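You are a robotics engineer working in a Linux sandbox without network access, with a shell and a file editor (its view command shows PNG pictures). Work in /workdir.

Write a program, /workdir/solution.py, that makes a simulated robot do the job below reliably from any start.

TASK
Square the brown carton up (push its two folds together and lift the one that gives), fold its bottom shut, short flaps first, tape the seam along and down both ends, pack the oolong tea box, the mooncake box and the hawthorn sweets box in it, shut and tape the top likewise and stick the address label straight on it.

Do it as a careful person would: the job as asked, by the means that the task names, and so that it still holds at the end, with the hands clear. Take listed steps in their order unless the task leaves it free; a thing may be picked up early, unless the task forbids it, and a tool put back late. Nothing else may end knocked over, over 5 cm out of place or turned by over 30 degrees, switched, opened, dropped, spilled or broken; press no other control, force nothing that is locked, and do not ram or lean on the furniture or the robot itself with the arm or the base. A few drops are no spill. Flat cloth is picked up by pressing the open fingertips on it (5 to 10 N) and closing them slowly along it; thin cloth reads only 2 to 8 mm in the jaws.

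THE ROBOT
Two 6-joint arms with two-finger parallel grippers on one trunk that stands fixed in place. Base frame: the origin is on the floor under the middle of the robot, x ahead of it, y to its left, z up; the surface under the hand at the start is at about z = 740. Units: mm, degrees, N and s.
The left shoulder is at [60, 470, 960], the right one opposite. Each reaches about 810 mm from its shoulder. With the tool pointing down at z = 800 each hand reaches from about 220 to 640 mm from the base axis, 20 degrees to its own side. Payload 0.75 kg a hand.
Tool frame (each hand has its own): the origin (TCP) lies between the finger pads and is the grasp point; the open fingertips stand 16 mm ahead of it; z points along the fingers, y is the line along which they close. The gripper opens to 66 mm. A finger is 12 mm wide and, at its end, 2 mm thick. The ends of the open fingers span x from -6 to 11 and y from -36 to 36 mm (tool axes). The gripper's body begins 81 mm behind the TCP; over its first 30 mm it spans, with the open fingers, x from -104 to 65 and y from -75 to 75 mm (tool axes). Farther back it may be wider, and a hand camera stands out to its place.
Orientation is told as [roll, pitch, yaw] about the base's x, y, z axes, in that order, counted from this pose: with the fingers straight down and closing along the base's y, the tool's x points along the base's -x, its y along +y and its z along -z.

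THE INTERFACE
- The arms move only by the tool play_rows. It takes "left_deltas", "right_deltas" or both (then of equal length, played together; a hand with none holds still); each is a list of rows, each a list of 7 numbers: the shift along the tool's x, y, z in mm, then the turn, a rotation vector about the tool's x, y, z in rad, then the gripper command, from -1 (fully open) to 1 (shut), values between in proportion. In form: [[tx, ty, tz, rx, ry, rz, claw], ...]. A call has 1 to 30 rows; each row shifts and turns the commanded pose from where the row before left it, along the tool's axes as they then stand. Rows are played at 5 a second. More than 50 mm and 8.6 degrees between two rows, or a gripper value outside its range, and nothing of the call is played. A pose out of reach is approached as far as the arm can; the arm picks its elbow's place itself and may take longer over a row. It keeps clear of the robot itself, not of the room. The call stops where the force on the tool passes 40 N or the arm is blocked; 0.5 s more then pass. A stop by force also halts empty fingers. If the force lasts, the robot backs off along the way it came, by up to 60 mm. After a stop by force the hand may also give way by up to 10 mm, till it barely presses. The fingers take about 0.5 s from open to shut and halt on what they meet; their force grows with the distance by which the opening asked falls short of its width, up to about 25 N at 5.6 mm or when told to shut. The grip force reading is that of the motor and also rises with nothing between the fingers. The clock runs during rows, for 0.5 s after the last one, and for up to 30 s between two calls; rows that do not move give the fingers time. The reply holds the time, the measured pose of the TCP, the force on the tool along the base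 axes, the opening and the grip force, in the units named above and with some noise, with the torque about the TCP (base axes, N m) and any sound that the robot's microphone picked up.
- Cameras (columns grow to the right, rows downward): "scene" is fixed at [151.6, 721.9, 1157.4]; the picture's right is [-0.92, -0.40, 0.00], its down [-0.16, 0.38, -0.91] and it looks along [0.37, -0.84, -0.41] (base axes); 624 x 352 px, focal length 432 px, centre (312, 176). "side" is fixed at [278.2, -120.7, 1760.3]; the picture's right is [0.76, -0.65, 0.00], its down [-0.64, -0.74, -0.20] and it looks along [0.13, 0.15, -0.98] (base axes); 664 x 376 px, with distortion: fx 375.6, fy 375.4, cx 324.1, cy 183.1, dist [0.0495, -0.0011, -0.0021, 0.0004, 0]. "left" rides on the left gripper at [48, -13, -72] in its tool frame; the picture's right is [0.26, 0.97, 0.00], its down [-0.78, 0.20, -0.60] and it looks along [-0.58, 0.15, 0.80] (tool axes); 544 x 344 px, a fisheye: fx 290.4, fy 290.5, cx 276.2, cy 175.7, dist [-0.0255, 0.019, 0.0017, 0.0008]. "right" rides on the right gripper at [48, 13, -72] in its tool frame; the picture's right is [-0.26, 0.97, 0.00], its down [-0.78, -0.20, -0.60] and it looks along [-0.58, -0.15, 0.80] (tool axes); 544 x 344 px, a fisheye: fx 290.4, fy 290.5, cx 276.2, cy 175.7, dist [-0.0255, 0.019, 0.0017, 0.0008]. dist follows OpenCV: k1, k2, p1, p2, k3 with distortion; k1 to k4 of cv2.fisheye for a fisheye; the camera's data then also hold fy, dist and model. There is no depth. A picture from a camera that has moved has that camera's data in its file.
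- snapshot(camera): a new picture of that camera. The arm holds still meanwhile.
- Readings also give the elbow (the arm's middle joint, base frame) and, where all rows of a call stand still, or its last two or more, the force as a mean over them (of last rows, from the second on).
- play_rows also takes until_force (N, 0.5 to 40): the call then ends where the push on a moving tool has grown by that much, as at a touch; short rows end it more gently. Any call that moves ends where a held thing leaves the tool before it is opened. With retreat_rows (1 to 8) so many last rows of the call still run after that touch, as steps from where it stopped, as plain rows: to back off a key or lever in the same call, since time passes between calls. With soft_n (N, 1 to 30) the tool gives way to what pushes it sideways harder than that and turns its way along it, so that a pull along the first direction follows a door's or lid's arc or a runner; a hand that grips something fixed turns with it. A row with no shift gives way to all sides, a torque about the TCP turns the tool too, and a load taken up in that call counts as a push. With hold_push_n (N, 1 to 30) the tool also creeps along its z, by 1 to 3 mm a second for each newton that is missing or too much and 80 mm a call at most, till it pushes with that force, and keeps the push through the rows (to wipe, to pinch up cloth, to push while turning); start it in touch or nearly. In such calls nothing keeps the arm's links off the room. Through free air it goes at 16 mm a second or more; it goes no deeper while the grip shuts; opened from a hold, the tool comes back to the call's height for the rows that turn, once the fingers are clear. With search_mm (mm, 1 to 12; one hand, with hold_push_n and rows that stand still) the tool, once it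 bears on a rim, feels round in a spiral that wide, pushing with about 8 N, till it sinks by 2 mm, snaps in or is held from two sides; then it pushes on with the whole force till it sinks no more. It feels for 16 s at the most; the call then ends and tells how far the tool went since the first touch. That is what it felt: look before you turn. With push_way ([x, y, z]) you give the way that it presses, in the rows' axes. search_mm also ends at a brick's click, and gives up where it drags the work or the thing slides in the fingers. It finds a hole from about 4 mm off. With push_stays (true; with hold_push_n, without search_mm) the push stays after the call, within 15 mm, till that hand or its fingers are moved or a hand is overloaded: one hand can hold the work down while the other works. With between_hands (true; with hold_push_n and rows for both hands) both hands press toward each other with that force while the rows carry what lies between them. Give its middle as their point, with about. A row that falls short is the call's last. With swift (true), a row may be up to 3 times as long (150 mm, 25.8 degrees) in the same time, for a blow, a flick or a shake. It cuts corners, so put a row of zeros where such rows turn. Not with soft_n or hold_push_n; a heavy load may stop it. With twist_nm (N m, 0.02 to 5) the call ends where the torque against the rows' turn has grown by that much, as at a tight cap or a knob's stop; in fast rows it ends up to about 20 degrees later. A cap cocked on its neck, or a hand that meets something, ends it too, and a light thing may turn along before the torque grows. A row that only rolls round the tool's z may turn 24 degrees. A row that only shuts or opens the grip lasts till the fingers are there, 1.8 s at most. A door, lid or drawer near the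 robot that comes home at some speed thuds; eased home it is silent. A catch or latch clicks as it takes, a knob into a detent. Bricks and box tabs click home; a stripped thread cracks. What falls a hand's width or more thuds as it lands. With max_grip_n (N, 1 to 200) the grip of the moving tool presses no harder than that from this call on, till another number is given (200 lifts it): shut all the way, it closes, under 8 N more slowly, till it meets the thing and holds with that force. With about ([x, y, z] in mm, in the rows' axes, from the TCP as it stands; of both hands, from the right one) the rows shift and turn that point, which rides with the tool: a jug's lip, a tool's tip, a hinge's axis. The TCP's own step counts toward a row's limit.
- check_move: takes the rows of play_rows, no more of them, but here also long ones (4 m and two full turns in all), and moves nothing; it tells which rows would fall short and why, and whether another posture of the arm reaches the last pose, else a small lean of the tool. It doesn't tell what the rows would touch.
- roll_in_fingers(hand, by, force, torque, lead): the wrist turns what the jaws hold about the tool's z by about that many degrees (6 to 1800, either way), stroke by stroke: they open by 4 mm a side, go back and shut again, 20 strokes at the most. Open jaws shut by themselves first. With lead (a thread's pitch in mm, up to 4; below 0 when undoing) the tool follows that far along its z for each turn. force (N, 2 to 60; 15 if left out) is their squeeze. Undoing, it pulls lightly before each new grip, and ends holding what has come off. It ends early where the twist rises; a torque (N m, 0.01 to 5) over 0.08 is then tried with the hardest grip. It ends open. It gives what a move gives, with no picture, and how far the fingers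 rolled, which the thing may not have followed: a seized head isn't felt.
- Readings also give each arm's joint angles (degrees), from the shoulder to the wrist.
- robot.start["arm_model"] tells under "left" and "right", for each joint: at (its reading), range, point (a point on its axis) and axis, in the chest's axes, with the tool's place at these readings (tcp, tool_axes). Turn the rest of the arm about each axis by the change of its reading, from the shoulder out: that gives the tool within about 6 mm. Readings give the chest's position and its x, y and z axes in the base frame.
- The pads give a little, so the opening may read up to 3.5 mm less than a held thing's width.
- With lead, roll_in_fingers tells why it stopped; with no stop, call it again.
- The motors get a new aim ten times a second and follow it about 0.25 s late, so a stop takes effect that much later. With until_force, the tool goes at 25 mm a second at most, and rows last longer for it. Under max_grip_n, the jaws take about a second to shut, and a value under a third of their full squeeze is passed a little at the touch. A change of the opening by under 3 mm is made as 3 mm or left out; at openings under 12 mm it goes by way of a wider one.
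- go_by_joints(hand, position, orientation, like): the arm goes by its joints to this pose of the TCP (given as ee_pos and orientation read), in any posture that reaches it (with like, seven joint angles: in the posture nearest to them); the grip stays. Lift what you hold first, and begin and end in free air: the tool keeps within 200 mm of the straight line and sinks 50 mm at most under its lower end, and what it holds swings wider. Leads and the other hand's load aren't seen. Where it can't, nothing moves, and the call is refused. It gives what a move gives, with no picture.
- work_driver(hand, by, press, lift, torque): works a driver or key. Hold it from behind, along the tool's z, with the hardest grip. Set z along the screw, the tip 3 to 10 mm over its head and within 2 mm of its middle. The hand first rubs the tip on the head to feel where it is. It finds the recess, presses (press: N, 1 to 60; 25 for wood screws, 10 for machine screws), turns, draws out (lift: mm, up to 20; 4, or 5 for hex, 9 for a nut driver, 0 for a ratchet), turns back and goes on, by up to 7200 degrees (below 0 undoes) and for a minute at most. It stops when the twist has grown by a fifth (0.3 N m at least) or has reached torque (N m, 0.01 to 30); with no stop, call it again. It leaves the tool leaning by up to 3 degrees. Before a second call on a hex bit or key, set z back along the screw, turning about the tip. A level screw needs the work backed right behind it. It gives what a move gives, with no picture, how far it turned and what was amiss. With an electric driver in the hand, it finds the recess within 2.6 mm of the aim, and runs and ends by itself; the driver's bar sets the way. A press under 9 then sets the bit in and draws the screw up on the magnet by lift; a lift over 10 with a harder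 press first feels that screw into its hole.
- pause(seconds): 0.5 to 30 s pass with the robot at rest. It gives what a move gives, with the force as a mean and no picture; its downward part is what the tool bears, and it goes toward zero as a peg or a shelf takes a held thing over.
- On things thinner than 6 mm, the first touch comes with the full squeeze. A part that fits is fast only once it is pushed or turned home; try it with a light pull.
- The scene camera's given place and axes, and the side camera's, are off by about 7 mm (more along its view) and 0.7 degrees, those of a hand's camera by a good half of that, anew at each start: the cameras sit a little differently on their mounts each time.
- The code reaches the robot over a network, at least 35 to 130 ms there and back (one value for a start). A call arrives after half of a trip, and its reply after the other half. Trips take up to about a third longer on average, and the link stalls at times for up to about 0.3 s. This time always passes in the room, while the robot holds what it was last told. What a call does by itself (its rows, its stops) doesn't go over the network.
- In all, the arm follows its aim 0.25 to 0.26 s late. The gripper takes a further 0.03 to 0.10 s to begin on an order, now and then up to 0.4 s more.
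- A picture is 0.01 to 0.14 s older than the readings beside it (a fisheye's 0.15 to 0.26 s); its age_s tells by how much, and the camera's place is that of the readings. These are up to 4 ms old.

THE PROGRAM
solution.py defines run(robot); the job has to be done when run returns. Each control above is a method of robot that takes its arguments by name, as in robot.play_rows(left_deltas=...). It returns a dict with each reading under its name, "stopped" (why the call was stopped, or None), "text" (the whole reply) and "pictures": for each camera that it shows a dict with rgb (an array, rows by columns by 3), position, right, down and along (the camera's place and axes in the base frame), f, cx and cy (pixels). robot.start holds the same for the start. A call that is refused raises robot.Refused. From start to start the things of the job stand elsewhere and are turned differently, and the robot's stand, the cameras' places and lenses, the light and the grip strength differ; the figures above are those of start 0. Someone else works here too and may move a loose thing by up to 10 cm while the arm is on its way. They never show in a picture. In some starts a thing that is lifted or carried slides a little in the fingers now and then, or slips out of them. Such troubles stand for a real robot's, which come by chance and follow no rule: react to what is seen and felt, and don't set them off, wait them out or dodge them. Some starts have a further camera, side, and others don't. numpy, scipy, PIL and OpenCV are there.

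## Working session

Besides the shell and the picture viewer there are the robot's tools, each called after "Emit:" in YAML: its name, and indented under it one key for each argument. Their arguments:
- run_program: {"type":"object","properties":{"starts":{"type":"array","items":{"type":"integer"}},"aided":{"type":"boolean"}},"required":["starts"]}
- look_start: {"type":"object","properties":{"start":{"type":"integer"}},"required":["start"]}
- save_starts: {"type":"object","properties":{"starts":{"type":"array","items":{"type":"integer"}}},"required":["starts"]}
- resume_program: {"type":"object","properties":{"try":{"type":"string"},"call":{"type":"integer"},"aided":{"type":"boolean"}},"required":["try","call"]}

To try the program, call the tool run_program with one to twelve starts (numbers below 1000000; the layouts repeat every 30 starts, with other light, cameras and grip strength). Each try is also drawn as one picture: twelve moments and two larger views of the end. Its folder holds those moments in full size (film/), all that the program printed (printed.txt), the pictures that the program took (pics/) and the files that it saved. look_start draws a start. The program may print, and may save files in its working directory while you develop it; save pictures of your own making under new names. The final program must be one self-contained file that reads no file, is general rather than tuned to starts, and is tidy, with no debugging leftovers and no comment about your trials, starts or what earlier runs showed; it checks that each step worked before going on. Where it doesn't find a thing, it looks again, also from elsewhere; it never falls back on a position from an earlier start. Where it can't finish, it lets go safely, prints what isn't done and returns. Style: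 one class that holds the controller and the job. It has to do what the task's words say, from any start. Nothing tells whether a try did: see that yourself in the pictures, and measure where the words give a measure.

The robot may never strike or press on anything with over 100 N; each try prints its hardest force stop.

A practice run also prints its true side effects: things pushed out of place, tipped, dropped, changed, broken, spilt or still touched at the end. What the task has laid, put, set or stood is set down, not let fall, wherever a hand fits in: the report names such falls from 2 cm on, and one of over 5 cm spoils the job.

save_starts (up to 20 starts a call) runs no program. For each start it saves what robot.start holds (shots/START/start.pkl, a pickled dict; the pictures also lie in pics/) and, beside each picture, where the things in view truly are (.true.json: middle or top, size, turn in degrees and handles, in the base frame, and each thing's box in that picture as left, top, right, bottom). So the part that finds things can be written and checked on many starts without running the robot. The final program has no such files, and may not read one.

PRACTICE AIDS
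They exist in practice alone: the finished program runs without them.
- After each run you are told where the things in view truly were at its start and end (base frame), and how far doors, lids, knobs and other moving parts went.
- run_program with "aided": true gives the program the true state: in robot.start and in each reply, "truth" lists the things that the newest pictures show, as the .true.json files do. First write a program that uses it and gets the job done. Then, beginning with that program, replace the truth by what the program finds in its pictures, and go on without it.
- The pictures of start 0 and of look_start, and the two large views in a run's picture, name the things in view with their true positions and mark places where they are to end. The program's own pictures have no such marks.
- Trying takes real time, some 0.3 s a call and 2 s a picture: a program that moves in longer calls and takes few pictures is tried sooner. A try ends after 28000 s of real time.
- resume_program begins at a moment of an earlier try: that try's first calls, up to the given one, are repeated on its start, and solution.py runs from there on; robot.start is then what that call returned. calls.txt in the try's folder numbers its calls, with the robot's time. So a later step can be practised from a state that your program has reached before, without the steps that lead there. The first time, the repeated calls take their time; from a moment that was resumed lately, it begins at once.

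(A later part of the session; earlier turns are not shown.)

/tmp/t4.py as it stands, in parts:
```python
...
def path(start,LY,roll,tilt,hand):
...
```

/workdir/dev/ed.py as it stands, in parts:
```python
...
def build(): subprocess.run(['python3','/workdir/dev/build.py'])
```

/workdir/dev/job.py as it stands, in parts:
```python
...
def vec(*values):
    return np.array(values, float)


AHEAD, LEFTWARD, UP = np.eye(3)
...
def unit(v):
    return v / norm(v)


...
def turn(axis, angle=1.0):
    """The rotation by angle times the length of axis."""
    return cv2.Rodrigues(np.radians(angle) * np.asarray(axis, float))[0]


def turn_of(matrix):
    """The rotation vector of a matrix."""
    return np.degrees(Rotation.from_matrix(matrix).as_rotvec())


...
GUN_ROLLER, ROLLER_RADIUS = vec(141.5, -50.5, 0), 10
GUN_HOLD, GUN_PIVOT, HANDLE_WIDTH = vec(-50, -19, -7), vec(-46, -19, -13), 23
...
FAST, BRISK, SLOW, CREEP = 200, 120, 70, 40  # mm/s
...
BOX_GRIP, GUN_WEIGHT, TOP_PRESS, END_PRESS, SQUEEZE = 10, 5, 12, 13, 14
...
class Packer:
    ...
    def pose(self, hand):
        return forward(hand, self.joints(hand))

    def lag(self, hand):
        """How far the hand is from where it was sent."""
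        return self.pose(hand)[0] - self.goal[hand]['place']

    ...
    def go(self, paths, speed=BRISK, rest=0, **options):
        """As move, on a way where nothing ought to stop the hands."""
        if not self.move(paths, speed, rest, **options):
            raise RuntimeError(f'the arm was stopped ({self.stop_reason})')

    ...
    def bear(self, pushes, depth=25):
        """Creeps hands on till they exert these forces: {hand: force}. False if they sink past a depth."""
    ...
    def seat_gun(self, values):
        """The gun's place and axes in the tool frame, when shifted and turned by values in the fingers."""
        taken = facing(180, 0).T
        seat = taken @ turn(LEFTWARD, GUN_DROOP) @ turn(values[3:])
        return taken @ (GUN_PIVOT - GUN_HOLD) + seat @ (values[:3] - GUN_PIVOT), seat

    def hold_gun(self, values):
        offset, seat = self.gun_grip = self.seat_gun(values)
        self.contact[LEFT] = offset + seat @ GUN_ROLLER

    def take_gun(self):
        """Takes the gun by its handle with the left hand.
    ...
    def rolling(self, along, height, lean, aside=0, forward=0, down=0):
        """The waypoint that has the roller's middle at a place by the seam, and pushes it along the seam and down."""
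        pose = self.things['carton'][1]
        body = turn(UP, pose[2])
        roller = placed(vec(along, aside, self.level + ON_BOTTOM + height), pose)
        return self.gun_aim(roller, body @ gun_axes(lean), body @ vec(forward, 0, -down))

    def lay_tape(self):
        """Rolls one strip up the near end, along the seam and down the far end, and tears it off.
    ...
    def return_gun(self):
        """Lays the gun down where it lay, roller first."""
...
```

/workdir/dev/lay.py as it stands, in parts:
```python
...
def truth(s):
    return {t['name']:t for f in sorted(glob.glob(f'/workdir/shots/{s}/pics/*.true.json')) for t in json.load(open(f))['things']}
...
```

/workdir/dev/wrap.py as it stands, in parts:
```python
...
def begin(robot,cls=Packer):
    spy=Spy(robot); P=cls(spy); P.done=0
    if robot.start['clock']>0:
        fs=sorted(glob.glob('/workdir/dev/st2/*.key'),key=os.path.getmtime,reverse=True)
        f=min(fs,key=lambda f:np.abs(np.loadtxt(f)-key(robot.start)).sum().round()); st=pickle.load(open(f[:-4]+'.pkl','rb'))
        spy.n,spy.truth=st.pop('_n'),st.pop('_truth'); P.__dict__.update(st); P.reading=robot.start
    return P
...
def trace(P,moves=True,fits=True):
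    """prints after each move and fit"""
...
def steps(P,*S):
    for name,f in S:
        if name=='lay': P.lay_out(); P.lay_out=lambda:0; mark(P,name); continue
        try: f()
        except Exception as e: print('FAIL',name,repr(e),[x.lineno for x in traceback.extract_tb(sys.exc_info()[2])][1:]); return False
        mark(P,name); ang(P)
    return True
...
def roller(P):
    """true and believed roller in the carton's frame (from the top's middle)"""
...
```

```bash
cd /workdir; cat dev/src/60_tape.py dev/src/70_pack.py dev/src/80_label.py; cat dev/wrap.py dev/ed.py dev/p.sh dev/pre.py; cat solution.py
```

```text
    # --------------------------------------------------------------------------------- tape

    def gun_grasp(self, pose, droop=0, lift=0):
        """The waypoint on the handle of the gun that lies at a pose, or that droops onto its roller there."""
        reach = GUN_ROLLER[0] - GUN_HOLD[0]
        shift = vec(reach * (1 - cos(droop)) + 29 * sin(droop), 0, reach * sin(droop) - 29 * (1 - cos(droop)) + lift)
        place = placed(GUN_MIDDLE + GUN_HOLD + shift, pose)
        roll = inverse(LEFT, place, facing(pose[2] + 180, 0))[5]
        return aim(place, facing(pose[2] + 180 + np.clip(roll, -171, 171) - roll, 0))

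    def seat_gun(self, values):
        """The gun's place and axes in the tool frame, when shifted and turned by values in the fingers."""
        taken = facing(180, 0).T
        seat = taken @ turn(LEFTWARD, GUN_DROOP) @ turn(values[3:])
        return taken @ (GUN_PIVOT - GUN_HOLD) + seat @ (values[:3] - GUN_PIVOT), seat

    def hold_gun(self, values):
        offset, seat = self.gun_grip = self.seat_gun(values)
        self.contact[LEFT] = offset + seat @ GUN_ROLLER

    def take_gun(self):
        """Takes the gun by its handle with the left hand.

        The grip is light till the handle has risen, so that the gun comes to hang more in line with the fingers.
        """
        for _ in range(5):
            self.find_again('gun', (LEFT,))
            pose = self.things['gun'][1]
            self.travel({LEFT: {**self.gun_grasp(pose, 0, 130), 'claw': opening(46)}}, rest=2)
            seen, support = fit(lambda v: placed(GUN_RED + GUN_MIDDLE, v), pose, (5, 10, 4), self.look(LEFT), (RED,))
            if support < .5 or norm(seen - pose) > 15:
                continue
            self.gun_home = seen if self.gun_home is None else self.gun_home
            self.go({LEFT: [self.gun_grasp(seen, 0, 45)]}, rest=1)
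            self.settle(LEFT)
            if self.move({LEFT: [self.gun_grasp(seen)]}, CREEP, rest=1) and self.lag(LEFT)[2] < 6:
                self.settle(LEFT)
                self.move({LEFT: [aim(claw=SHUT)]}, rest=5, max_grip_n=12)
                self.move({LEFT: [{**self.gun_grasp(seen, droop), 'push': 3 * UP}
                                  for droop in np.linspace(0, GUN_DROOP, 5)[1:]]}, SLOW, rest=1)
                self.move({LEFT: [aim()]}, rest=3, max_grip_n=200)
                self.hold_gun(np.zeros(6))
                lifted = self.shifted(LEFT, 190 * UP - 60 * AHEAD, push=NO_PUSH)
                if self.holds(LEFT, HANDLE_WIDTH, 7) and self.move({LEFT: [lifted]}):
                    return
            self.contact[LEFT], self.gun_grip = FINGERTIPS, None
            self.move({LEFT: [aim(claw=opening(46), push=NO_PUSH), aim(), self.shifted(LEFT, HOVER * UP)]}, SLOW)
        raise RuntimeError('the tape gun cannot be taken')

    def gun_aim(self, roller, axes, push=NO_PUSH):
        """The waypoint that has the roller's middle at a place and the gun along these axes."""
        tool = axes @ self.gun_grip[1].T
        return aim(roller - tool @ self.contact[LEFT], tool, push=push)

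    def gauge_gun(self):
        """Shows the gun's hub aslant to the scene camera, to measure how the gun sits in the fingers."""
        self.travel({LEFT: self.gun_aim(vec(340, 240, TABLE + 170), turn(UP, 75) @ gun_axes(0))}, rest=2)
        place, axes = self.pose(LEFT)

        def shape_of(values):
            offset, seat = self.seat_gun(values)
            return place + (offset + GUN_HUB @ seat.T) @ axes.T

        values, support = fit(shape_of, np.zeros(6), (4, 2, 4, 2, 4, .5), self.look('scene'), (RED,), (40, 20, 8, 3))
        if support > .5:
            self.hold_gun(values * (1, 0, 1, 0, 1, 0))

    def rolling(self, along, height, lean, aside=0, forward=0, down=0):
        """The waypoint that has the roller's middle at a place by the seam, and pushes it along the seam and down."""
        pose = self.things['carton'][1]
        body = turn(UP, pose[2])
        roller = placed(vec(along, aside, self.level + ON_BOTTOM + height), pose)
        return self.gun_aim(roller, body @ gun_axes(lean), body @ vec(forward, 0, -down))

    def lay_tape(self):
        """Rolls one strip up the near end, along the seam and down the far end, and tears it off.

        On the ends the roller's load prises the fingers apart, by which the gun swings back in them.
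        """
        end, top = 103 + ROLLER_RADIUS, ROLLER_RADIUS
        self.gauge_gun()
        width, rips = self.width(LEFT), self.rips
        self.travel({LEFT: self.rolling(-50, 35, 0, 130)})
        self.go({LEFT: [self.rolling(-132, 30, 0, 70), self.rolling(-132, 0, -3, 30)]})
        for force in END_PRESS + vec(0, 4, 8):
            self.go({LEFT: [self.rolling(-132, -10, -5), self.rolling(-132, -TAPE_DROP, -5)]}, rest=1)
            self.go({LEFT: [self.rolling(-end, -TAPE_DROP, -5, forward=force)]}, CREEP, rest=1)
            self.go({LEFT: [self.rolling(-end, -10, -5, forward=force), self.rolling(-end, -6, -5, forward=5)]}, CREEP)
            if self.rips > rips:
                break
        for along in (-88, -72, -56):
            self.go({LEFT: [self.rolling(-end, 24, -5, forward=5)]}, CREEP)
            along += 12 * np.clip(self.width(LEFT) - width, 0, 2.5)
            self.go({LEFT: [self.rolling(along, 22, -3), self.rolling(along, top, -3, down=TOP_PRESS)]}, CREEP, rest=1)
            if self.lag(LEFT)[2] > -18:
                break
        self.go({RIGHT: [self.astride(HOLD_AT, 0, 20), self.shifted(RIGHT, vec(0, -150, 70), push=NO_PUSH)]})
        self.go({LEFT: [self.rolling(60, top, 5, down=TOP_PRESS)]}, CREEP)
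        self.hold_down(-70)
        self.go({LEFT: [self.rolling(75, top, 30, down=10), self.rolling(90, top, 50, down=9),
                        self.rolling(125, top, 58, down=9), self.rolling(125, -16, 65),
                        self.rolling(end, -16, 68, forward=-END_PRESS),
                        self.rolling(end, -TAPE_DROP, 72, forward=-END_PRESS)]}, CREEP, rest=1)
        self.go({LEFT: [self.rolling(135, 8 - TAPE_DROP, 60), self.rolling(205, 30 - TAPE_DROP, 40)]}, SLOW)
        self.go({LEFT: [self.rolling(190, 40, 25)], RIGHT: [self.astride(-70, 0, 90)]})

    def hold_down(self, along):
        """Brings the right hand from nearby onto the shut flaps."""
        self.go({RIGHT: [self.astride(along, 0, 40), self.astride(along, 0, 15)]})
        self.go({RIGHT: [self.astride(along, 0), self.astride(along, 15)]}, CREEP)

    def return_gun(self):
        """Lays the gun down where it lay, roller first."""
        hanging = self.gun_grasp(self.gun_home, GUN_DROOP, 35)
        self.travel({LEFT: {**hanging, 'place': hanging['place'] + 155 * UP - 60 * AHEAD}})
        self.go({LEFT: [hanging]}, rest=1)
        self.contact[LEFT], self.gun_grip = FINGERTIPS, None
        self.move({LEFT: [{**self.gun_grasp(self.gun_home, GUN_DROOP), 'push': 3 * UP}]}, CREEP)
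        self.move({LEFT: [{**self.gun_grasp(self.gun_home, droop), 'push': UP}
                          for droop in np.linspace(GUN_DROOP, 1, 5)]}, SLOW, max_grip_n=12)
        self.release(LEFT, HANDLE_WIDTH + 13, HOVER)

    def is_taped(self):
        """Whether the seam and 50 mm of each end are more orange than the card beside them."""
        pose = self.things['carton'][1]
        stations = np.r_[-151:-120:15, -80:81:20, 121:152:15]
        runs, asides = np.meshgrid(stations, (-50, -42, -10, 0, 10, 42, 50), indexing='ij')
        heights = self.level + ON_BOTTOM - np.maximum(0, np.abs(runs) - 103)
        points = placed(np.dstack([np.clip(runs, -103, 103), asides, heights]), pose)
        normals = np.where(np.abs(stations)[:, None] > 103, np.outer(np.sign(stations), heading(pose[2])), UP)
        best = np.zeros(len(stations))
        for post in [REST, *ELSEWHERE]:
            for view in self.look_from(post):
                pixels = project(view, points)
                tint = np.log(lookup(view['light'][..., 0] / view['light'][..., 2], pixels, np.nan, order=1))
                sight = view['eye'] - points[:, 3]
                shown = (sight * normals).sum(1) > .15 * norm(sight)
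                shown &= np.isin(lookup(view['colour'], pixels, UNSEEN), (CARD, TAPE, YELLOW, DARK)).all(1)
                excess = np.median(tint[:, 2:5], 1) - np.median(tint[:, [0, 1, 5, 6]], 1)
                best = np.fmax(best, np.where(shown, excess, 0))
            self.tape_seen = best
            if best.min() > .14:
                return True
        return False

    def shut_flaps(self):
        """Folds whatever flaps stand open, and leaves the right hand holding them down."""
        pose = self.things['carton'][1]
        if min(pose[3], pose[5]) > 80:
            self.travel({RIGHT: self.astride(HOLD_AT, 0, 90)})
            return self.hold_down(HOLD_AT)
        self.place_carton(WORK_POSE)
        for hold in (20, 30, 30, None):
            pose = self.things['carton'][1]
            if min(pose[4], pose[6]) > 75:
                break
            if hold is None:
                raise RuntimeError('the short flaps do not stay down')
            self.fold_short_flaps(hold)
            self.find_standing(*((pose[3], far, pose[5], near) for far, near in [(86, 86), (0, 86), (86, 0), (0, 0)]))
        self.fold_long_flaps()
        self.find_standing(FOLDED, hands=(LEFT,))

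    def seal(self):
        """Folds the open end of the standing carton shut and tapes it."""
        self.shut_flaps()
        self.take_gun()
        self.lay_tape()
        self.return_gun()
        self.find_standing(FOLDED)
        if not self.is_taped():
            raise RuntimeError('the tape does not cover the seam and both ends')

    # ------------------------------------------------------------------------------ packing

    def packing_grip(self, name):
        """An upright grip on the middle of a box that lies flat, with the box moved first if it has none."""
        for _ in range(6):
            self.find_again(name)
            for grip in self.box_grips(name, (PACKING_TILT,)):
                if abs(grip[1][0]) < 1:
                    return grip
            self.shift_box(name, norm(PLAN - PACKING_POSE[RIGHT][:2]) < 250)
        raise RuntimeError(f'there is no way to take the {name}')

    def find_packed(self, name, views):
        """Where views show a box inside the carton, in the carton's frame, or None."""
        colour, size = BOXES[name]
        floor = FLOOR + PACKED_AT[name][1]
        spots = corners(np.arange(-95, 96, 5), np.arange(-65, 66, 5), (floor + size[2],))
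        points = placed(spots, self.things['carton'][1])
        seen = max((lookup(view['colour'], project(view, points), UNSEEN) == colour for view in views), key=np.sum)
        return spots[seen].mean(0) if 25 * seen.sum() > size[0] * size[1] / 4 else None

    def pack_box(self, name):
        """Sets a box down across the carton.

        The hand only just fits between the short flaps, so for a place off the middle it leans toward the middle.
        """
        grip = self.packing_grip(name)
        hand = grip[0]
        self.place_carton(PACKING_POSE[hand])
        pose = self.things['carton'][1]
        along, rest = PACKED_AT[name]
        _, width, height = np.ptp(self.things[name][0], axis=(0, 1))
        if rest:
            along = np.clip(np.mean([spot[0] for spot in self.packed.values()]), -8, 8)

        def inside(side, lift):
            axes = turn(UP, pose[2]) @ turn(LEFTWARD, -PACKING_ROLL * np.sign(PACKED_AT[name][0]))
            return aim(placed(vec(along, 3 * side, FLOOR + rest + height + lift), pose),
                       axes @ facing(90 * side, PACKING_TILT))

        def roll(waypoint):
            return inverse(hand, waypoint['place'], waypoint['axes'])[5]

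        taking = roll(self.gripping(grip, self.things[name][1]))
        side = min((1, -1), key=lambda side: abs(roll(inside(side, 0)) - taking) + 9 * max(0, abs(roll(inside(side, 0))) - 160))
        above = 190 - FLOOR - rest
        raised = self.gripping(grip, (*PARKING[hand], self.things[name][1][2]), 195)
        if not (self.take_box(name, grip) and self.carry(hand, raised, width) and self.carry(hand, inside(side, above), width)):
            raise RuntimeError(f'the {name} is not in the hand')
        self.go({hand: [inside(side, 95)]}, SLOW, rest=1)
        self.settle(hand)
        self.go({hand: [inside(side, 2)]}, CREEP, rest=1)
        self.release(hand, width - 2, above)
        self.packed[name] = self.insist(lambda views: self.find_packed(name, views), name)
        del self.things[name]
        self.find_standing()

    # -------------------------------------------------------------------------------- label

    def pinching(self, place, angle, tilt, claw=None):
        """A waypoint of the right hand with one finger over the other, pointing to a heading and tilted down."""
        return aim(place, turn(UP, angle) @ turn(LEFTWARD, tilt) @ frame(AHEAD, -UP), claw)

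    def take_label(self):
        """Pinches the label's free end and draws the label off its feeder."""
        self.find_again('feeder')
        pose = self.things['feeder'][1]

        def at(along, lift, claw=None):
            return self.pinching(placed(vec(along - 55, 0, 75 + lift), pose), pose[2], 16, claw)

        start = at(-45, 110)
        self.go({RIGHT: [aim(claw=opening(30))]})
        self.by_joints(RIGHT, inverse(RIGHT, start['place'], start['axes'], LABEL_POSTURE))
        self.go({RIGHT: [at(-40, 4)]}, SLOW, rest=1)
        self.settle(RIGHT)
        self.go({RIGHT: [at(0, 2)]}, CREEP, rest=1)
        self.settle(RIGHT)
        self.go({RIGHT: [aim(claw=SHUT)]}, rest=5, max_grip_n=200)
        self.go({RIGHT: [at(-40, 10), at(-100, 35)]}, CREEP)
        self.go({RIGHT: [at(-100, 140)]})

    def stick_label(self):
        """Lays the label on the carton, far end first. The left hand holds it while the right one lets go."""
        pose = self.things['carton'][1]
        top = 2 * ON_BOTTOM

        def laying(angle, lift=0):
            place = placed(vec(57 - 113 * cos(angle), LABEL_ASIDE, top + 113 * sin(angle) + lift), pose)
            return self.pinching(place, pose[2], 24)

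        def pressing(along, lift, force=0):
            return tip_aim(placed(vec(along, LABEL_ASIDE, top + lift), pose), facing(pose[2] - 90, 25), opening(0), -force * UP, 1)

        self.go({RIGHT: [laying(42, 25)]}, rest=2)
        self.settle(RIGHT, within=2)
        self.travel({LEFT: pressing(25, 130)})
        self.go({RIGHT: [laying(angle) for angle in (42, 32, 22, 14, 7)]}, CREEP, rest=1)
        self.go({LEFT: [pressing(25, 15)]})
        self.go({LEFT: [pressing(25, 0), pressing(25, 0, 12)]}, CREEP, rest=1)
        self.go({RIGHT: [aim(claw=opening(12))]}, rest=2)
        self.go({RIGHT: [self.shifted(RIGHT, 5 * UP - 60 * heading(pose[2]))]}, CREEP)
        self.go({RIGHT: [self.shifted(RIGHT, 110 * UP - 20 * heading(pose[2]))]})
        self.retire(RIGHT)
        for along in (-10, -45, 45):
            self.go({LEFT: [self.shifted(LEFT, 25 * UP, push=NO_PUSH), pressing(along, 20)]}, SLOW)
            self.go({LEFT: [pressing(along, 0), pressing(along, 0, 10)]}, CREEP, rest=2)
        self.go({LEFT: [pressing(45, 100)]})

    def label(self):
        self.take_label()
        self.stick_label()

"""dev wrapper: state saving for resume, truth, pictures"""
import sys,os,pickle,glob,time,traceback; sys.path.insert(0,'/workdir/dev')
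import job; from job import *
np.set_printoptions(precision=1,suppress=True,linewidth=170)
class Spy:
    def __init__(s,robot): s.r=robot; s.start=robot.start; s.Refused=robot.Refused; s.n=0; s.truth={}; s.last=robot.start; s.note(robot.start)
    def note(s,r):
        for t in r.get('truth',[]): s.truth[t['name']]=t
        if 'left_ee_pos' in r: s.last=r
    def __getattr__(s,k):
        def call(**kw):
            r=getattr(s.r,k)(**kw); s.n+=1; s.note(r)
            if k!='snapshot':
                odd=[l[:200] for l in r['text'].split('\n') if l and not l.startswith(('left_','right_','clock','chest','left joints','right joints','stops so far'))]
                if odd: print('   !!#%d'%s.n,odd)
            return r
        return call
def key(r): return np.r_[r['clock']*8,np.array(r['left_ee_pos'])+r['right_ee_pos'],r['left_joint angles']]
def begin(robot,cls=Packer):
    spy=Spy(robot); P=cls(spy); P.done=0
    if robot.start['clock']>0:
        fs=sorted(glob.glob('/workdir/dev/st2/*.key'),key=os.path.getmtime,reverse=True)
        f=min(fs,key=lambda f:np.abs(np.loadtxt(f)-key(robot.start)).sum().round()); st=pickle.load(open(f[:-4]+'.pkl','rb'))
        spy.n,spy.truth=st.pop('_n'),st.pop('_truth'); P.__dict__.update(st); P.reading=robot.start
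    return P
def mark(P,tag=''):
    if getattr(P,'dry',False): return
    P.wait(.5); os.makedirs('/workdir/dev/st2',exist_ok=True); f='/workdir/dev/st2/%d_%d'%(time.time()*100,P.robot.n)
    st={k:v for k,v in P.__dict__.items() if k not in('robot',) and not callable(v)}; st['reading']={k:v for k,v in P.reading.items() if k not in('pictures',)}
    pickle.dump(dict(st,_n=P.robot.n,_truth=P.robot.truth),open(f+'.pkl','wb')); np.savetxt(f+'.key',key(P.reading))
    print('== call %d t=%.0f %s'%(P.robot.n,P.reading['clock'],tag))
def show(P,tag='',hs=HANDS):
    f=lambda v:' '.join('%.0f'%x for x in v)
    print('  #%d'%P.robot.n,tag,' || '.join('%s %s lag %s F %s w %.1f'%(h[0],f(P.pose(h)[0]),f(P.lag(h)),f(P.reading.get(h+'_mean force',P.reading[h+'_wrist_force'])),P.width(h)) for h in hs))
def ang(P):
    if not P.robot.truth: return
    T=P.robot.truth; c=T.get('brown carton',{})
    print('      T',c.get('centre'),c.get('yaw'),c.get('tilt'),' '.join(''.join(w[0] if w!='back' else 'k' for w in n.split()[2:] if w!='flap')+'=%d'%t['now'] for n,t in sorted(T.items()) if 'now' in t))
def tell(P,*keys):
    for n,t in P.robot.truth.items():
        if any(k in n for k in keys) and 'goal' not in n: print('      T',n.replace('brown carton ',''),t.get('centre',t.get('top')),*[f'{k}={t[k]}' for k in('yaw','tilt','now','foot_top_z') if k in t])
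def trueflat(P):
    from pnp import truepose
    v=truepose(P.robot.truth); return vec(*(v[:2]+70*heading(v[2])[:2]),v[2])
def draw(views,shape,colours=None,name=None,cols=4,w=460):
    ims=[]
    for v in views:
        im=cv2.resize(v['rgb'][...,::-1],None,fx=2,fy=2)
        for s in (shape if isinstance(shape,list) else [shape]):
            for u in outline(v,s)[1]: cv2.circle(im,tuple(np.int32((u+.25)*2*16)),24,(255,0,255),-1,cv2.LINE_AA,4)
        ims.append(cv2.resize(im,(w,w*344//544),interpolation=cv2.INTER_AREA))
    ims+=[ims[0]*0]*(-len(ims)%cols); cv2.imwrite(name,np.vstack([np.hstack(ims[i:i+cols]) for i in range(0,len(ims),cols)]))
PAL=np.array([(150,200,150),(60,100,150),(0,140,255),(0,255,255),(0,0,255),(0,130,0),(128,128,128),(0,0,0),(255,255,255)],np.uint8)
def crops(views,shape,name,size=220,cols=6,classes=True,pad=20):
    ims=[]
    for v in views:
        px=project(v,shape.reshape(-1,3)); c=(px.max(0)+px.min(0))/2; r=np.ptp(px,axis=0).max()/2+pad
        if not(0<c[0]<v['rgb'].shape[1] and 0<c[1]<v['rgb'].shape[0]): continue
        k=size/(2*r); M=np.array([[k,0,size/2-k*c[0]],[0,k,size/2-k*c[1]]])
        for src in (v['rgb'][...,::-1],PAL[v['colour']])[:1+classes]:
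            im=cv2.warpAffine(src,M,(size,size))
            for u in outline(v,shape)[1]: cv2.circle(im,tuple(np.int32((M@np.r_[u,1])*16)),20,(255,0,255),-1,cv2.LINE_AA,4)
            ims.append(im)
    ims+=[ims[0]*0]*(-len(ims)%cols); cv2.imwrite(name,np.vstack([np.hstack(ims[i:i+cols]) for i in range(0,len(ims),cols)]))
def trace(P,moves=True,fits=True):
    """prints after each move and fit"""
    real=job.fit; mv=P.move
    def f(*a,**k):
        r=real(*a,**k)
        if len(r[0])<10: print('    fit',sys._getframe(1).f_code.co_qualname.split('.')[1],r[0],'%.2f'%r[1])
        else: print('    calib %.2f'%r[1])
        return r
    if fits: job.fit=f
    def m(paths,*a,**k):
        r=mv(paths,*a,**k); fr=sys._getframe(1)
        while fr.f_code.co_name in('go','settle','bear','travel'): name=fr.f_code.co_name; fr=fr.f_back
        if P.verbose and (P.verbose is True or fr.f_code.co_name in P.verbose): show(P,'%s:%d'%(fr.f_code.co_name[:12],fr.f_lineno),list(paths)); P.extra()
        return r
    P.move=m; P.verbose=moves; P.extra=lambda:ang(P)
    lk=P.look
    def look(*c):
        V=lk(*c); P.__dict__.setdefault('_n_looks',0); pickle.dump([{k:v for k,v in w.items() if k not in('light',)} for w in V],open('views%03d.pkl'%P.robot.n,'wb')); return V
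    P.look=look
def loadviews(f):
    V=pickle.load(open(f,'rb'))
    for v in V: sort_colours(v,None)
    return V
def steps(P,*S):
    for name,f in S:
        if name=='lay': P.lay_out(); P.lay_out=lambda:0; mark(P,name); continue
        try: f()
        except Exception as e: print('FAIL',name,repr(e),[x.lineno for x in traceback.extract_tb(sys.exc_info()[2])][1:]); return False
        mark(P,name); ang(P)
    return True
_ang=ang
def ang(P):
    T=P.robot.truth; c=T.get('brown carton')
    if c: print('      T %d %d %d y%d t%d'%(*c['centre'],c['yaw'],c.get('tilt',0)),' '.join(''.join(w[0] if w!='back' else 'k' for w in n.split()[2:] if w!='flap')+'=%d'%t['now'] for n,t in sorted(T.items()) if 'now' in t and abs(t['now'])>2 and not n.endswith(('back wall','right wall'))))
def gun(P):
    t=P.robot.truth.get('red tape gun')
    if t: print('      T gun %d %d %d y%d t%d'%(*t['centre'],t['yaw'],t.get('tilt',0)),end='')
    if P.gun_grip is not None:
        p,Q=P.pose(LEFT); m=p+Q@P.gun_grip[0]; r=p+Q@(P.gun_grip[0]+P.gun_grip[1]@GUN_ROLLER); c=P.things['carton'][1]
        print(' model-true',(m-t['centre']).round(),'roller',((r-placed(UP*(P.level+ON_BOTTOM),c))@turn(UP,c[2])).round(),end='')
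    print()
def gun(P):
    t=P.robot.truth.get('red tape gun'); c=P.robot.truth.get('brown carton')
    if not t: return
    s='      T gun '
    if P.gun_grip is not None and c:
        p,Q=P.pose(LEFT); m=p+Q@P.gun_grip[0]; G=Q@P.gun_grip[1]
        h=vec(*t['handles'][0])-t['centre']; hm=G@vec(-93.7,-19,0); Gt=turn(np.cross(unit(hm),unit(h)),57.3)@G
        R=turn(UP,P.things['carton'][1][2]); a=P.things['carton'][1][2]; a=a+wrap(c['yaw']-a,180); Rt=turn(UP,a)
        side=np.sign((vec(*c['centre'])-placed(0*UP,P.things['carton'][1]))@R[:,1]); mid=vec(*c['centre'])-71.5*side*Rt[:,1]+UP*54
        s+='true-model %s rot %s roller %s true %s'%(((t['centre']-m)@G).round(),(turn_of(G.T@Gt))[1:].round(),P.roller().round(),((t['centre']+Gt@GUN_ROLLER-mid)@Rt).round())
    else: s+='%d %d %d y%d t%d'%(*t['centre'],t['yaw'],t.get('tilt',0))
    print(s)
def strip(views,pose,level,name,extra=()):
    """the seam unrolled, one row a view"""
    u,a=np.meshgrid(np.arange(-205,205,.4),np.arange(60,-60,-.8))
    pts=placed(np.dstack([np.clip(u,-103,103),a,level+ON_BOTTOM-np.maximum(0,np.abs(u)-103)]),pose); rows=[]
    for v in views:
        px=project(v,pts).astype(np.float32); im=cv2.remap(v['rgb'][...,::-1],px[...,0],px[...,1],cv2.INTER_CUBIC)
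        e=(v['eye']-placed(0*UP,pose))@heading(pose[2]); im[(np.abs(u)>103)&(e*np.sign(u)<110)]=0
        for x in(-153,-103,103,153): cv2.line(im,(int((x+205)/.4),0),(int((x+205)/.4),15),(255,0,255))
        cv2.putText(im,v['camera'],(5,30),0,.5,(255,255,255)); rows.append(im)
    cv2.imwrite(name,np.vstack(rows))
def fine(P,names,per=1,pics=False):
    """plays the waypoints of these methods one by one, with prints"""
    mv=P.move; P._shots=[]
    def split(paths,speed=BRISK,rest=0,**k):
        a=(speed,); k['rest']=rest
        stack=[f.name for f in traceback.extract_stack()]
        if not set(stack)&set(names) or set(stack)&{'travel','insist'}: return mv(paths,*a,**k)
        n=len(next(iter(paths.values())))
        for i in range(0,n,per):
            r=mv({h:w[i:i+per] for h,w in paths.items()},*a,**(k if i+per>=n else {**k,'rest':0})); show(P,'',list(paths)); ang(P)
            if pics: P._shots.append([P.robot.snapshot(camera=c)['pictures'][c]['rgb'] for c in pics])
            if not r: return False
        return True
    P.move=split
def sheet(P,name,w=320,cols=4):
    ims=[cv2.resize(im[...,::-1],(w,w*9//16),interpolation=cv2.INTER_AREA) for s in P._shots for im in s]
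    ims+=[ims[0]*0]*(-len(ims)%cols); cv2.imwrite(name,np.vstack([np.hstack(ims[i:i+cols]) for i in range(0,len(ims),cols)]))
def roller(P):
    """true and believed roller in the carton's frame (from the top's middle)"""
    P.robot.snapshot(camera='scene'); t=P.robot.truth.get('red tape gun'); c=P.robot.truth.get('brown carton')
    if not t or P.gun_grip is None: return
    p,Q=P.pose(LEFT); G=Q@P.gun_grip[1]; pose=P.things['carton'][1]
    h=vec(*t['handles'][0])-t['centre']; hm=G@vec(-93.7,-19,0); Gt=turn(np.cross(unit(hm),unit(h)),57.3)@G
    a=pose[2]+wrap(c['yaw']-pose[2],180); Rt=turn(UP,a); side=np.sign((vec(*c['centre'])-placed(0*UP,pose))@Rt[:,1]); mid=vec(*c['centre'])-71.5*side*Rt[:,1]; mid[2]=TABLE+P.level+ON_BOTTOM-(3 if P.level==ON_BOTTOM else 0)
    x=Rt.T@Gt[:,0]; xm=Rt.T@G[:,0]
    print('      T roller',((t['centre']+Gt@GUN_ROLLER-mid)@Rt).round(),'model',((p+Q@P.contact[LEFT]-mid)@Rt).round(),'lean %.0f/%.0f side %.0f'%(np.degrees(np.arctan2(-x[0],-x[2])),np.degrees(np.arctan2(-xm[0],-xm[2])),np.degrees(np.arcsin(x[1]))),'carton',((mid-placed(0*UP,pose))@Rt)[:2].round(),'top',c['centre'][2]-740)
"""usage: from ed import rep; rep('50', old, new)"""
import glob,subprocess
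def rep(part,old,new):
    f=glob.glob(f'/workdir/dev/src/{part}*.py')[0]; s=open(f).read(); assert s.count(old)==1,(s.count(old),old[:60]); open(f,'w').write(s.replace(old,new))
def between(part,a,b,new):
    """replaces from the start of a up to (not including) b; b None = end of file"""
    f=glob.glob(f'/workdir/dev/src/{part}*.py')[0]; s=open(f).read(); assert s.count(a)==1,(s.count(a),a[:60]); i=s.index(a); j=len(s) if b is None else s.index(b,i+1); open(f,'w').write(s[:i]+new+s[j:])
def build(): subprocess.run(['python3','/workdir/dev/build.py'])
#!/bin/bash
# compact print of the last run: p.sh [first [last]]
f=$(ls -d /workdir/runs/* | tail -1)/printed.txt; [ -n "$RUN" ] && f=$(ls -d /workdir/runs/$RUN*)/printed.txt
python3 - "$f" "${1:-0}" "${2:-9999}" <<'P'
import sys,re
L=open(sys.argv[1]).read().replace('\n      T ','  T ').split('\n'); n=0; last=[]
for l in L:
    m=re.search(r'(?:#|== call )(\d+)',l)
    if m: n=int(m.group(1))
    if '  T ' in l:
        a,*ts=l.split('  T '); l=' T '.join([a]+[t for t in ts if t not in last]); last=ts
    if l.strip() and int(sys.argv[2])<=n<=int(sys.argv[3]): print(re.sub(r'  +',' ',l.replace('-0 ','0 '))[:260])
P
"""kinematic check of the driver in solution.py from a marked call: pre.py CALL"""
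import sys,runpy; sys.path.insert(0,'/workdir/dev')
import wrap as W; from wrap import *
f=next(f for f in sorted(glob.glob('/workdir/dev/st2/*_%s.pkl'%sys.argv[1]),key=os.path.getmtime,reverse=True)); st=pickle.load(open(f,'rb'))
pics=pickle.load(open('/workdir/shots/7/start.pkl','rb'))['pictures']; r=dict(st['reading'],pictures=pics,stopped=None,text='')
class R:
    start=r; Refused=KeyError; n=0; truth=st.pop('_truth')
    def __getattr__(s,k): return lambda **kw:r
class D(Packer):
    dry=True; ready=False
    def joints(s,h): return s.goal[h]['q'] if s.ready else super().joints(h)
    def holds(s,*a): return True
def begin(robot):
    P=D(robot); st.pop('_n'); P.__dict__.update(st); P.reading=r; P.ready=True; job.fit=lambda f,g,*a,**k:(np.array(g,float),1.)
    P.finders=lambda:{n:(lambda V,n=n:P.things[n]) for n in P.things}; P.look=lambda *c:[]; P.is_taped=lambda *a:True; P.tape_seen=vec(0); P.find_packed=lambda n,v:vec(PACKED_AT[n][0],0,40); return P
W.begin=begin; W.show=W.ang=W.sheet=W.trace=W.fine=lambda *a,**k:None; os.chdir('/tmp')
import io,contextlib; o=io.StringIO()
with contextlib.redirect_stdout(o): runpy.run_path('/workdir/solution.py')['run'](R())
print('\n'.join(l for l in o.getvalue().split('\n') if 'FAIL' in l) or 'dry ok')
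import sys; sys.path.insert(0,'/workdir/dev')
from wrap import *
import wrap as W
def run(robot):
    P=begin(robot); trace(P,False,True); self=P
    ro=P.rolling
    def rolling(along,height,lean,aside=0,forward=0,down=0):
        return ro(along,height,lean,aside-(.7*down+.7*max(0,-forward)),forward,down)
    P.rolling=rolling
    def rest():
        P.take_gun(); P.lay_tape(); P.rolling=ro
        self.go({RIGHT:[self.shifted(RIGHT,vec(50,-200,40))]})
        for aside,F in ((-9,12),(0,12),(0,20),(-18,12),(-26,12),(-5,7),(-3,4),(-9,20)):
            self.go({LEFT:[ro(-70,60,0,aside),ro(-70,22,0,aside)]}); r=P.rips
            self.go({LEFT:[ro(-70,10,0,aside,down=F),ro(0,10,0,aside,down=F)]},CREEP); show(P,str((aside,F)),[LEFT]); roller(P)
            self.go({LEFT:[ro(70,10,0,aside,down=F)]},CREEP); self.go({LEFT:[ro(70,110,0,aside)]}); print('   => rips',P.rips-r)
    steps(P,('tape',rest))
    print('\n'*3000)
```

```bash
cd /workdir; dev/p.sh | head -60; ls runs | tail -5; cat runs/082_start7/calls.txt | tail -60 | cut -c1-150 | head -5
```

```text
 fit find_gun [436.5 356.3 11.2] 0.65
 fit take_gun [438.3 355.8 10.2] 0.84
 fit gauge_gun [10.5 0.1 -1. -1. -0.1 -0. ] 0.77
 !!#476 ['heard: rip']
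 !!#477 ['heard: rip, snap, rip']
 !!#478 ['heard: rip']
 !!#481 ['heard: rip, rip, rip, rip']
 !!#484 ['heard: rip, rip']
 !!#485 ['heard: rip, rip']
 !!#486 ['heard: snap']
 !!#490 ['heard: rip, rip']
 #490 (-9, 12) l 343 13 1051 lag -2 0 -13 F 1 -5 2 w 21.8 T roller [22. 8. 13.] model [ 6. -1. 1.] lean -4/0 side 3 carton [-6. -1.] top 52.0
 !!#492 ['heard: rip']
 !!#493 ['heard: snap']
 => rips 3
 #495 (0, 12) l 337 19 1051 lag -1 0 -12 F 2 -5 3 w 21.8 T roller [22. 17. 14.] model [6. 7. 1.] lean -4/0 side 3 carton [-6. -1.] top 52.0
 => rips 0
 !!#500 ['heard: rip']
 #500 (0, 20) l 335 19 1053 lag -3 0 -11 F 0 -5 10 w 21.8 T roller [17. 11. 12.] model [5. 8. 3.] lean -3/0 side 1 carton [-6. -1.] top 52.0
 !!#502 ['heard: snap']
 => rips 1
 !!#505 ['heard: rip, rip']
 #505 (-18, 12) l 350 5 1053 lag -1 -2 -10 F 1 -7 4 w 21.8 T roller [ 17. -10. 12.] model [ 5. -13. 3.] lean -3/0 side 1 carton [-6. -1.] top 52.0
 !!#507 ['heard: rip, rip']
 !!#508 ['heard: snap']
 => rips 4
 !!#510 ['heard: rip']
 #510 (-26, 12) l 356 -1 1053 lag -1 -2 -10 F 2 -5 4 w 21.8 T roller [ 17. -21. 12.] model [ 5. -21. 3.] lean -3/0 side 0 carton [-6. -1.] top 52.0
 !!#512 ['heard: snap']
 => rips 1
 !!#515 ['heard: rip']
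 #515 (-5, 7) l 340 11 1053 lag -2 -4 -10 F 2 -7 0 w 21.8 T roller [14. 0. 12.] model [ 2. -2. 3.] lean -2/0 side 0 carton [-6. -1.] top 52.0
 !!#517 ['heard: snap']
 => rips 1
 #520 (-3, 4) l 340 12 1053 lag 0 -5 -10 F 2 -5 -3 w 21.8 T roller [15. 1. 12.] model [ 5. -0. 3.] lean -2/0 side 0 carton [-6. -1.] top 52.0
 => rips 0
 !!#525 ['heard: rip, rip']
 #525 (-9, 20) l 344 11 1052 lag -1 -2 -11 F 0 -5 10 w 21.8 T roller [19. 2. 13.] model [ 5. -3. 3.] lean -3/0 side 2 carton [-6. -1.] top 52.0
 !!#527 ['heard: rip, rip']
 !!#528 ['heard: snap']
 => rips 4
== call 529 t=868 tape T 293 91 792 y49 t90 kb=90 kt=90 fb=90 ft=90 lb=89 lt=90 lw=88 rb=89 rt=90
078_start7
079_start7
080_start7
081_start7
082_start7
470 735.7 s play_rows
471 741.7 s play_rows
472 741.8 s snapshot
473 743.9 s play_rows
474 746.1 s play_rows
```

```bash
cd /workdir; cat > /tmp/e.py <<'E'
import sys; sys.path.insert(0,'dev'); from ed import *
rep('60','''    def hold_gun(self, values):
        offset, seat = self.gun_grip = self.seat_gun(values)
        self.contact[LEFT] = offset + seat @ GUN_ROLLER
''','''    def hold_gun(self, offset, seat):
        self.gun_grip, self.contact[LEFT] = (offset, seat), offset + seat @ GUN_ROLLER
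''')
rep('60','self.hold_gun(np.zeros(6))','self.hold_gun(*self.seat_gun(np.zeros(6)))')
rep('60','self.hold_gun(values * (1, 0, 1, 0, 1, 0))','self.hold_gun(*self.seat_gun(values * (1, 0, 1, 0, 1, 0)))')
rep('60','''            self.go({LEFT: [self.rolling(along, 22, -3), self.rolling(along, top, -3, down=TOP_PRESS)]}, CREEP, rest=1)
            if self.lag(LEFT)[2] > -18:
                break
''','''            self.go({LEFT: [self.rolling(along, 22, -3), self.rolling(along, -4, -3)]}, CREEP, rest=1)
            self.bear({LEFT: -TOP_PRESS * UP}, 10)
            sunk = (self.rolling(along, top, -3)['place'] - self.pose(LEFT)[0])[2]
            if sunk < 22:
                offset, seat = self.gun_grip
                self.hold_gun(offset - sunk * seat[:, 0], seat)
                break
''')
build()
E
python3 /tmp/e.py
cat >> dev/wrap.py <<'E'
def seat(P):
    """true minus model of the gun, in the gun's axes"""
    t=P.robot.truth.get('red tape gun')
    if not t or P.gun_grip is None: return
    p,Q=P.pose(LEFT); m=p+Q@P.gun_grip[0]; G=Q@P.gun_grip[1]
    h=vec(*t['handles'][0])-t['centre']; hm=G@vec(-93.7,-19,0); Gt=turn(np.cross(unit(hm),unit(h)),57.3)@G
    print('      T seat',((t['centre']+Gt@GUN_PIVOT-m-G@GUN_PIVOT)@G).round(),turn_of(G.T@Gt)[1:].round())
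E
cat > solution.py <<'E'
import sys; sys.path.insert(0,'/workdir/dev')
from wrap import *
import wrap as W
def run(robot):
    P=begin(robot); trace(P,('lay_tape','gauge_gun'),True); self=P
    def extra(): roller(P); seat(P)
    P.extra=extra
    def rest():
        P.take_gun(); P.lay_tape(); P.return_gun()
    steps(P,('tape',rest))
    print('\n'*3000)
E
```

```text
(no output)
```

Emit:
resume_program:
  try: "080_start7"
  call: 455
  aided: true

```text
start 7: the program ran to its end; ended at 811 s after 61 calls; force stops 0; side effects: none; picture: runs/083_start7/film.png
truly, at the start (base frame, mm): brown carton middle [420.0, 109.0, 742.0], turned -88.0 degrees; oolong tea box middle [336.0, -268.0, 760.0], turned 60.0 degrees; brown carton inside top [375.0, 107.0, 813.0], turned -88.0 degrees; mooncake box middle [459.0, -354.0, 758.0], turned 76.0 degrees; hawthorn sweets box middle [320.0, -436.0, 756.0], turned -87.0 degrees; address label middle [651.0, -282.0, 815.0], turned -79.0 degrees; brown carton left bottom flap middle [336.0, 135.0, 748.0], turned to 0.0 degrees (shut 90.0, open 0.0); brown carton front bottom flap middle [334.0, 105.0, 742.0], turned to 0.0 degrees (shut 90.0, open 0.0); brown carton left wall middle [419.0, 139.0, 748.0], turned to 2.0 degrees (shut 90.0, open 0.0); brown carton back bottom flap middle [339.0, -35.0, 751.0], turned to 0.0 degrees (shut 90.0, open 0.0); brown carton back wall middle [426.0, -31.0, 751.0], turned to 178.0 degrees (shut 90.0, open 0.0); brown carton right bottom flap middle [345.0, -65.0, 744.0], turned to -0.0 degrees (shut 90.0, open 0.0); brown carton left top flap middle [501.0, 142.0, 748.0], turned to 0.0 degrees (shut 90.0, open 0.0); brown carton front top flap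 middle [506.0, 112.0, 742.0], turned to 0.0 degrees (shut 90.0, open 0.0); brown carton right wall middle [427.0, -62.0, 744.0], turned to 2.0 degrees (shut 90.0, open 0.0); brown carton back top flap middle [512.0, -28.0, 751.0], turned to 0.0 degrees (shut 90.0, open 0.0)
truly, at the end (base frame, mm): brown carton middle [293.0, 90.0, 792.0], turned 49.0 degrees; address label middle [651.0, -282.0, 815.0], turned -79.0 degrees; brown carton left top flap middle [305.0, -5.0, 839.0], turned to 90.2 degrees (shut 90.0, open 0.0); red tape gun middle [447.0, 357.0, 769.0], turned 12.0 degrees; brown carton front top flap middle [320.0, 67.0, 843.0], turned to 90.3 degrees (shut 90.0, open 0.0); brown carton back top flap middle [377.0, 22.0, 843.0], turned to 90.3 degrees (shut 90.0, open 0.0); brown carton left wall middle [282.0, -33.0, 792.0], turned to 88.7 degrees (shut 90.0, open 0.0); brown carton right top flap middle [392.0, 94.0, 839.0], turned to 90.1 degrees (shut 90.0, open 0.0); brown carton back wall middle [404.0, -2.0, 792.0], turned to 91.3 degrees (shut 90.0, open 0.0); brown carton right wall middle [415.0, 121.0, 792.0], turned to 88.7 degrees (shut 90.0, open 0.0); leaflet middle [777.0, 131.0, 873.0], turned -92.0 degrees
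truly, parts that move: brown carton left bottom flap turns from 90 (shut) to 0 (open) degrees: 0 at the start, 0 to 0 on the way, 0 at the end; brown carton front bottom flap turns from 90 (shut) to 0 (open) degrees: 0 at the start, 0 to 0 on the way, 0 at the end; brown carton left wall turns from 90 (shut) to 0 (open) degrees: 2 at the start, 2 to 88.7 on the way, 88.7 at the end; brown carton back bottom flap turns from 90 (shut) to 0 (open) degrees: 0 at the start, 0 to 0 on the way, 0 at the end; brown carton back wall turns from 90 (shut) to 0 (open) degrees: 178 at the start, 91.3 to 178 on the way, 91.3 at the end; brown carton right bottom flap turns from 90 (shut) to 0 (open) degrees: -0 at the start, -0 to -0 on the way, -0 at the end; brown carton left top flap turns from 90 (shut) to 0 (open) degrees: 0 at the start, 0 to 90.3 on the way, 90.2 at the end; brown carton front top flap turns from 90 (shut) to 0 (open) degrees: 0 at the start, 0 to 90.4 on the way, 90.3 at the end
```

```bash
cd /workdir; dev/p.sh
```

```text
 fit find_gun [436.4 356. 11.3] 0.65
 fit take_gun [438. 355.6 10.1] 0.85
 #471 gauge_gun:1418 l 345 206 1103 lag 2 -1 -1 F 3 -4 -2 w 21.8 T roller [143. 133. 61.] model [139. 133. 64.] lean -0/0 side -1 carton [-2. -1.] top 52.0 T seat [ 2. -3. 2.] [1. 0.]
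 fit gauge_gun [ 7. 0. 1.9 -3.5 0.1 -0. ] 0.79
 #474 lay_tape:1444 l 209 66 1082 lag 0 2 -3 F 0 4 -6 w 21.8 T roller [-42. 129. 41.] model [-47. 133. 35.] lean -1/0 side -1 carton [-2. -1.] top 52.0 T seat [-6. -3. 1.] [ 1. -1.]
 #476 lay_tape:1445 l 225 -70 1050 lag 1 2 3 F -2 6 -5 w 21.8 T roller [-124. 26. 13.] model [-129. 30. 5.] lean -3/-3 side -2 carton [-2. -1.] top 52.0 T seat [-7. -4. -0.] [ 1. -0.]
 #478 lay_tape:1447 l 244 -97 985 lag 2 0 5 F 0 -1 -2 w 21.8 T roller [-125. -8. -51.] model [-131. -2. -59.] lean -5/-4 side -2 carton [-2. -1.] top 52.0 T seat [-7. -4. -0.] [ 2. -1.]
 !!#480 ['heard: rip']
 #480 lay_tape:1448 l 273 -73 969 lag 18 9 -11 F -3 -13 -4 w 23.7 T roller [-113. -6. -73.] model [-89. -3. -73.] lean 2/-6 side 0 carton [-2. -1.] top 52.0 T seat [-5. -3. -0.] [0. 8.]
 !!#482 ['heard: rip, snap, rip']
 #482 lay_tape:1449 l 267 -75 1030 lag 12 7 -10 F -1 -3 -7 w 23.0 T roller [-112. -0. -12.] model [-95. 1. -12.] lean 0/-6 side 1 carton [-2. -1.] top 52.0 T seat [-5. -2. -0.] [0. 6.]
 #484 lay_tape:1453 l 268 -76 1062 lag 13 6 -8 F 1 1 -7 w 22.1 T roller [-97. -7. 22.] model [-91. -3. 21.] lean -4/-7 side -1 carton [-2. -1.] top 52.0 T seat [-4. -4. -0.] [1. 3.]
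 !!#486 ['heard: rip']
 #486 lay_tape:1455 l 282 -56 1052 lag 4 -1 9 F 1 -6 7 w 21.8 T roller [-75. -3. 12.] model [-80. -8. 8.] lean -4/-3 side 0 carton [-2. -1.] top 52.0 T seat [-4. -3. 1.] [-1. -1.]
 #488 lay_tape:1456 l 278 -54 1051 lag 0 1 -1 F 0 2 2 w 21.8 T roller [-72. 2. 12.] model [-81. 2. 7.] lean -5/-3 side 0 carton [-2. -1.] top 52.0 T seat [-4. -3. 0.] [ 0. -2.]
 #490 lay_tape:1456 l 278 -54 1051 lag 0 0 0 F 0 -2 6 w 21.8 T seat [-4. -4. 1.] [ 0. -2.]
 #492 lay_tape:1462 r 389 -73 933 lag -2 0 -1 F 4 4 -2 w 60.2 T roller [-74. 3. 12.] model [-84. 1. 13.] lean -5/-3 side 0 carton [-2. -1.] top 52.0 T seat [ 3. -4. 1.] [-0. -2.]
 !!#494 ['heard: rip, rip, rip, rip']
 #494 lay_tape:1463 l 389 75 1056 lag -1 0 1 F 2 -5 11 w 21.8 T roller [70. 5. 12.] model [61. 2. 14.] lean 3/5 side 0 carton [-2. -1.] top 52.0 T seat [ 3. -3. 2.] [-0. -2.]
 !!#498 ['heard: rip']
 !!#499 ['heard: rip, snap, rip, rip']
 #499 lay_tape:1465 l 545 249 874 lag -4 -10 2 F 2 6 1 w 23.0 T roller [123. 14. -88.] model [108. 2. -64.] lean 63/71 side 4 carton [-4. -1.] top 52.0 T seat [ 2. -0. 3.] [-3. -8.]
 !!#501 ['heard: snap']
 #501 lay_tape:1469 l 563 272 976 lag 2 -1 -6 F 0 0 -6 w 21.8 T roller [228. 17. -52.] model [210. 1. -39.] lean 34/40 side 3 carton [-4. -1.] top 52.0 T seat [ 3. -2. 8.] [-3. -6.]
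 #503 lay_tape:1470 l 520 228 1074 lag 0 2 -4 F 1 0 -7 w 21.8 || r 302 -8 950 lag -2 2 -4 F 0 0 -2 w 60.2 T roller [222. 21. 31.] model [199. 6. 39.] lean 19/25 side 3 carton [-7. -2.] top 52.0 T seat [ 3. -4. 8.] [-2. -6.]
== call 516 t=811 tape T 293 90 792 y49 t90 kb=90 kt=90 fb=90 ft=90 lb=89 lt=90 lw=88 rb=89 rt=90
```

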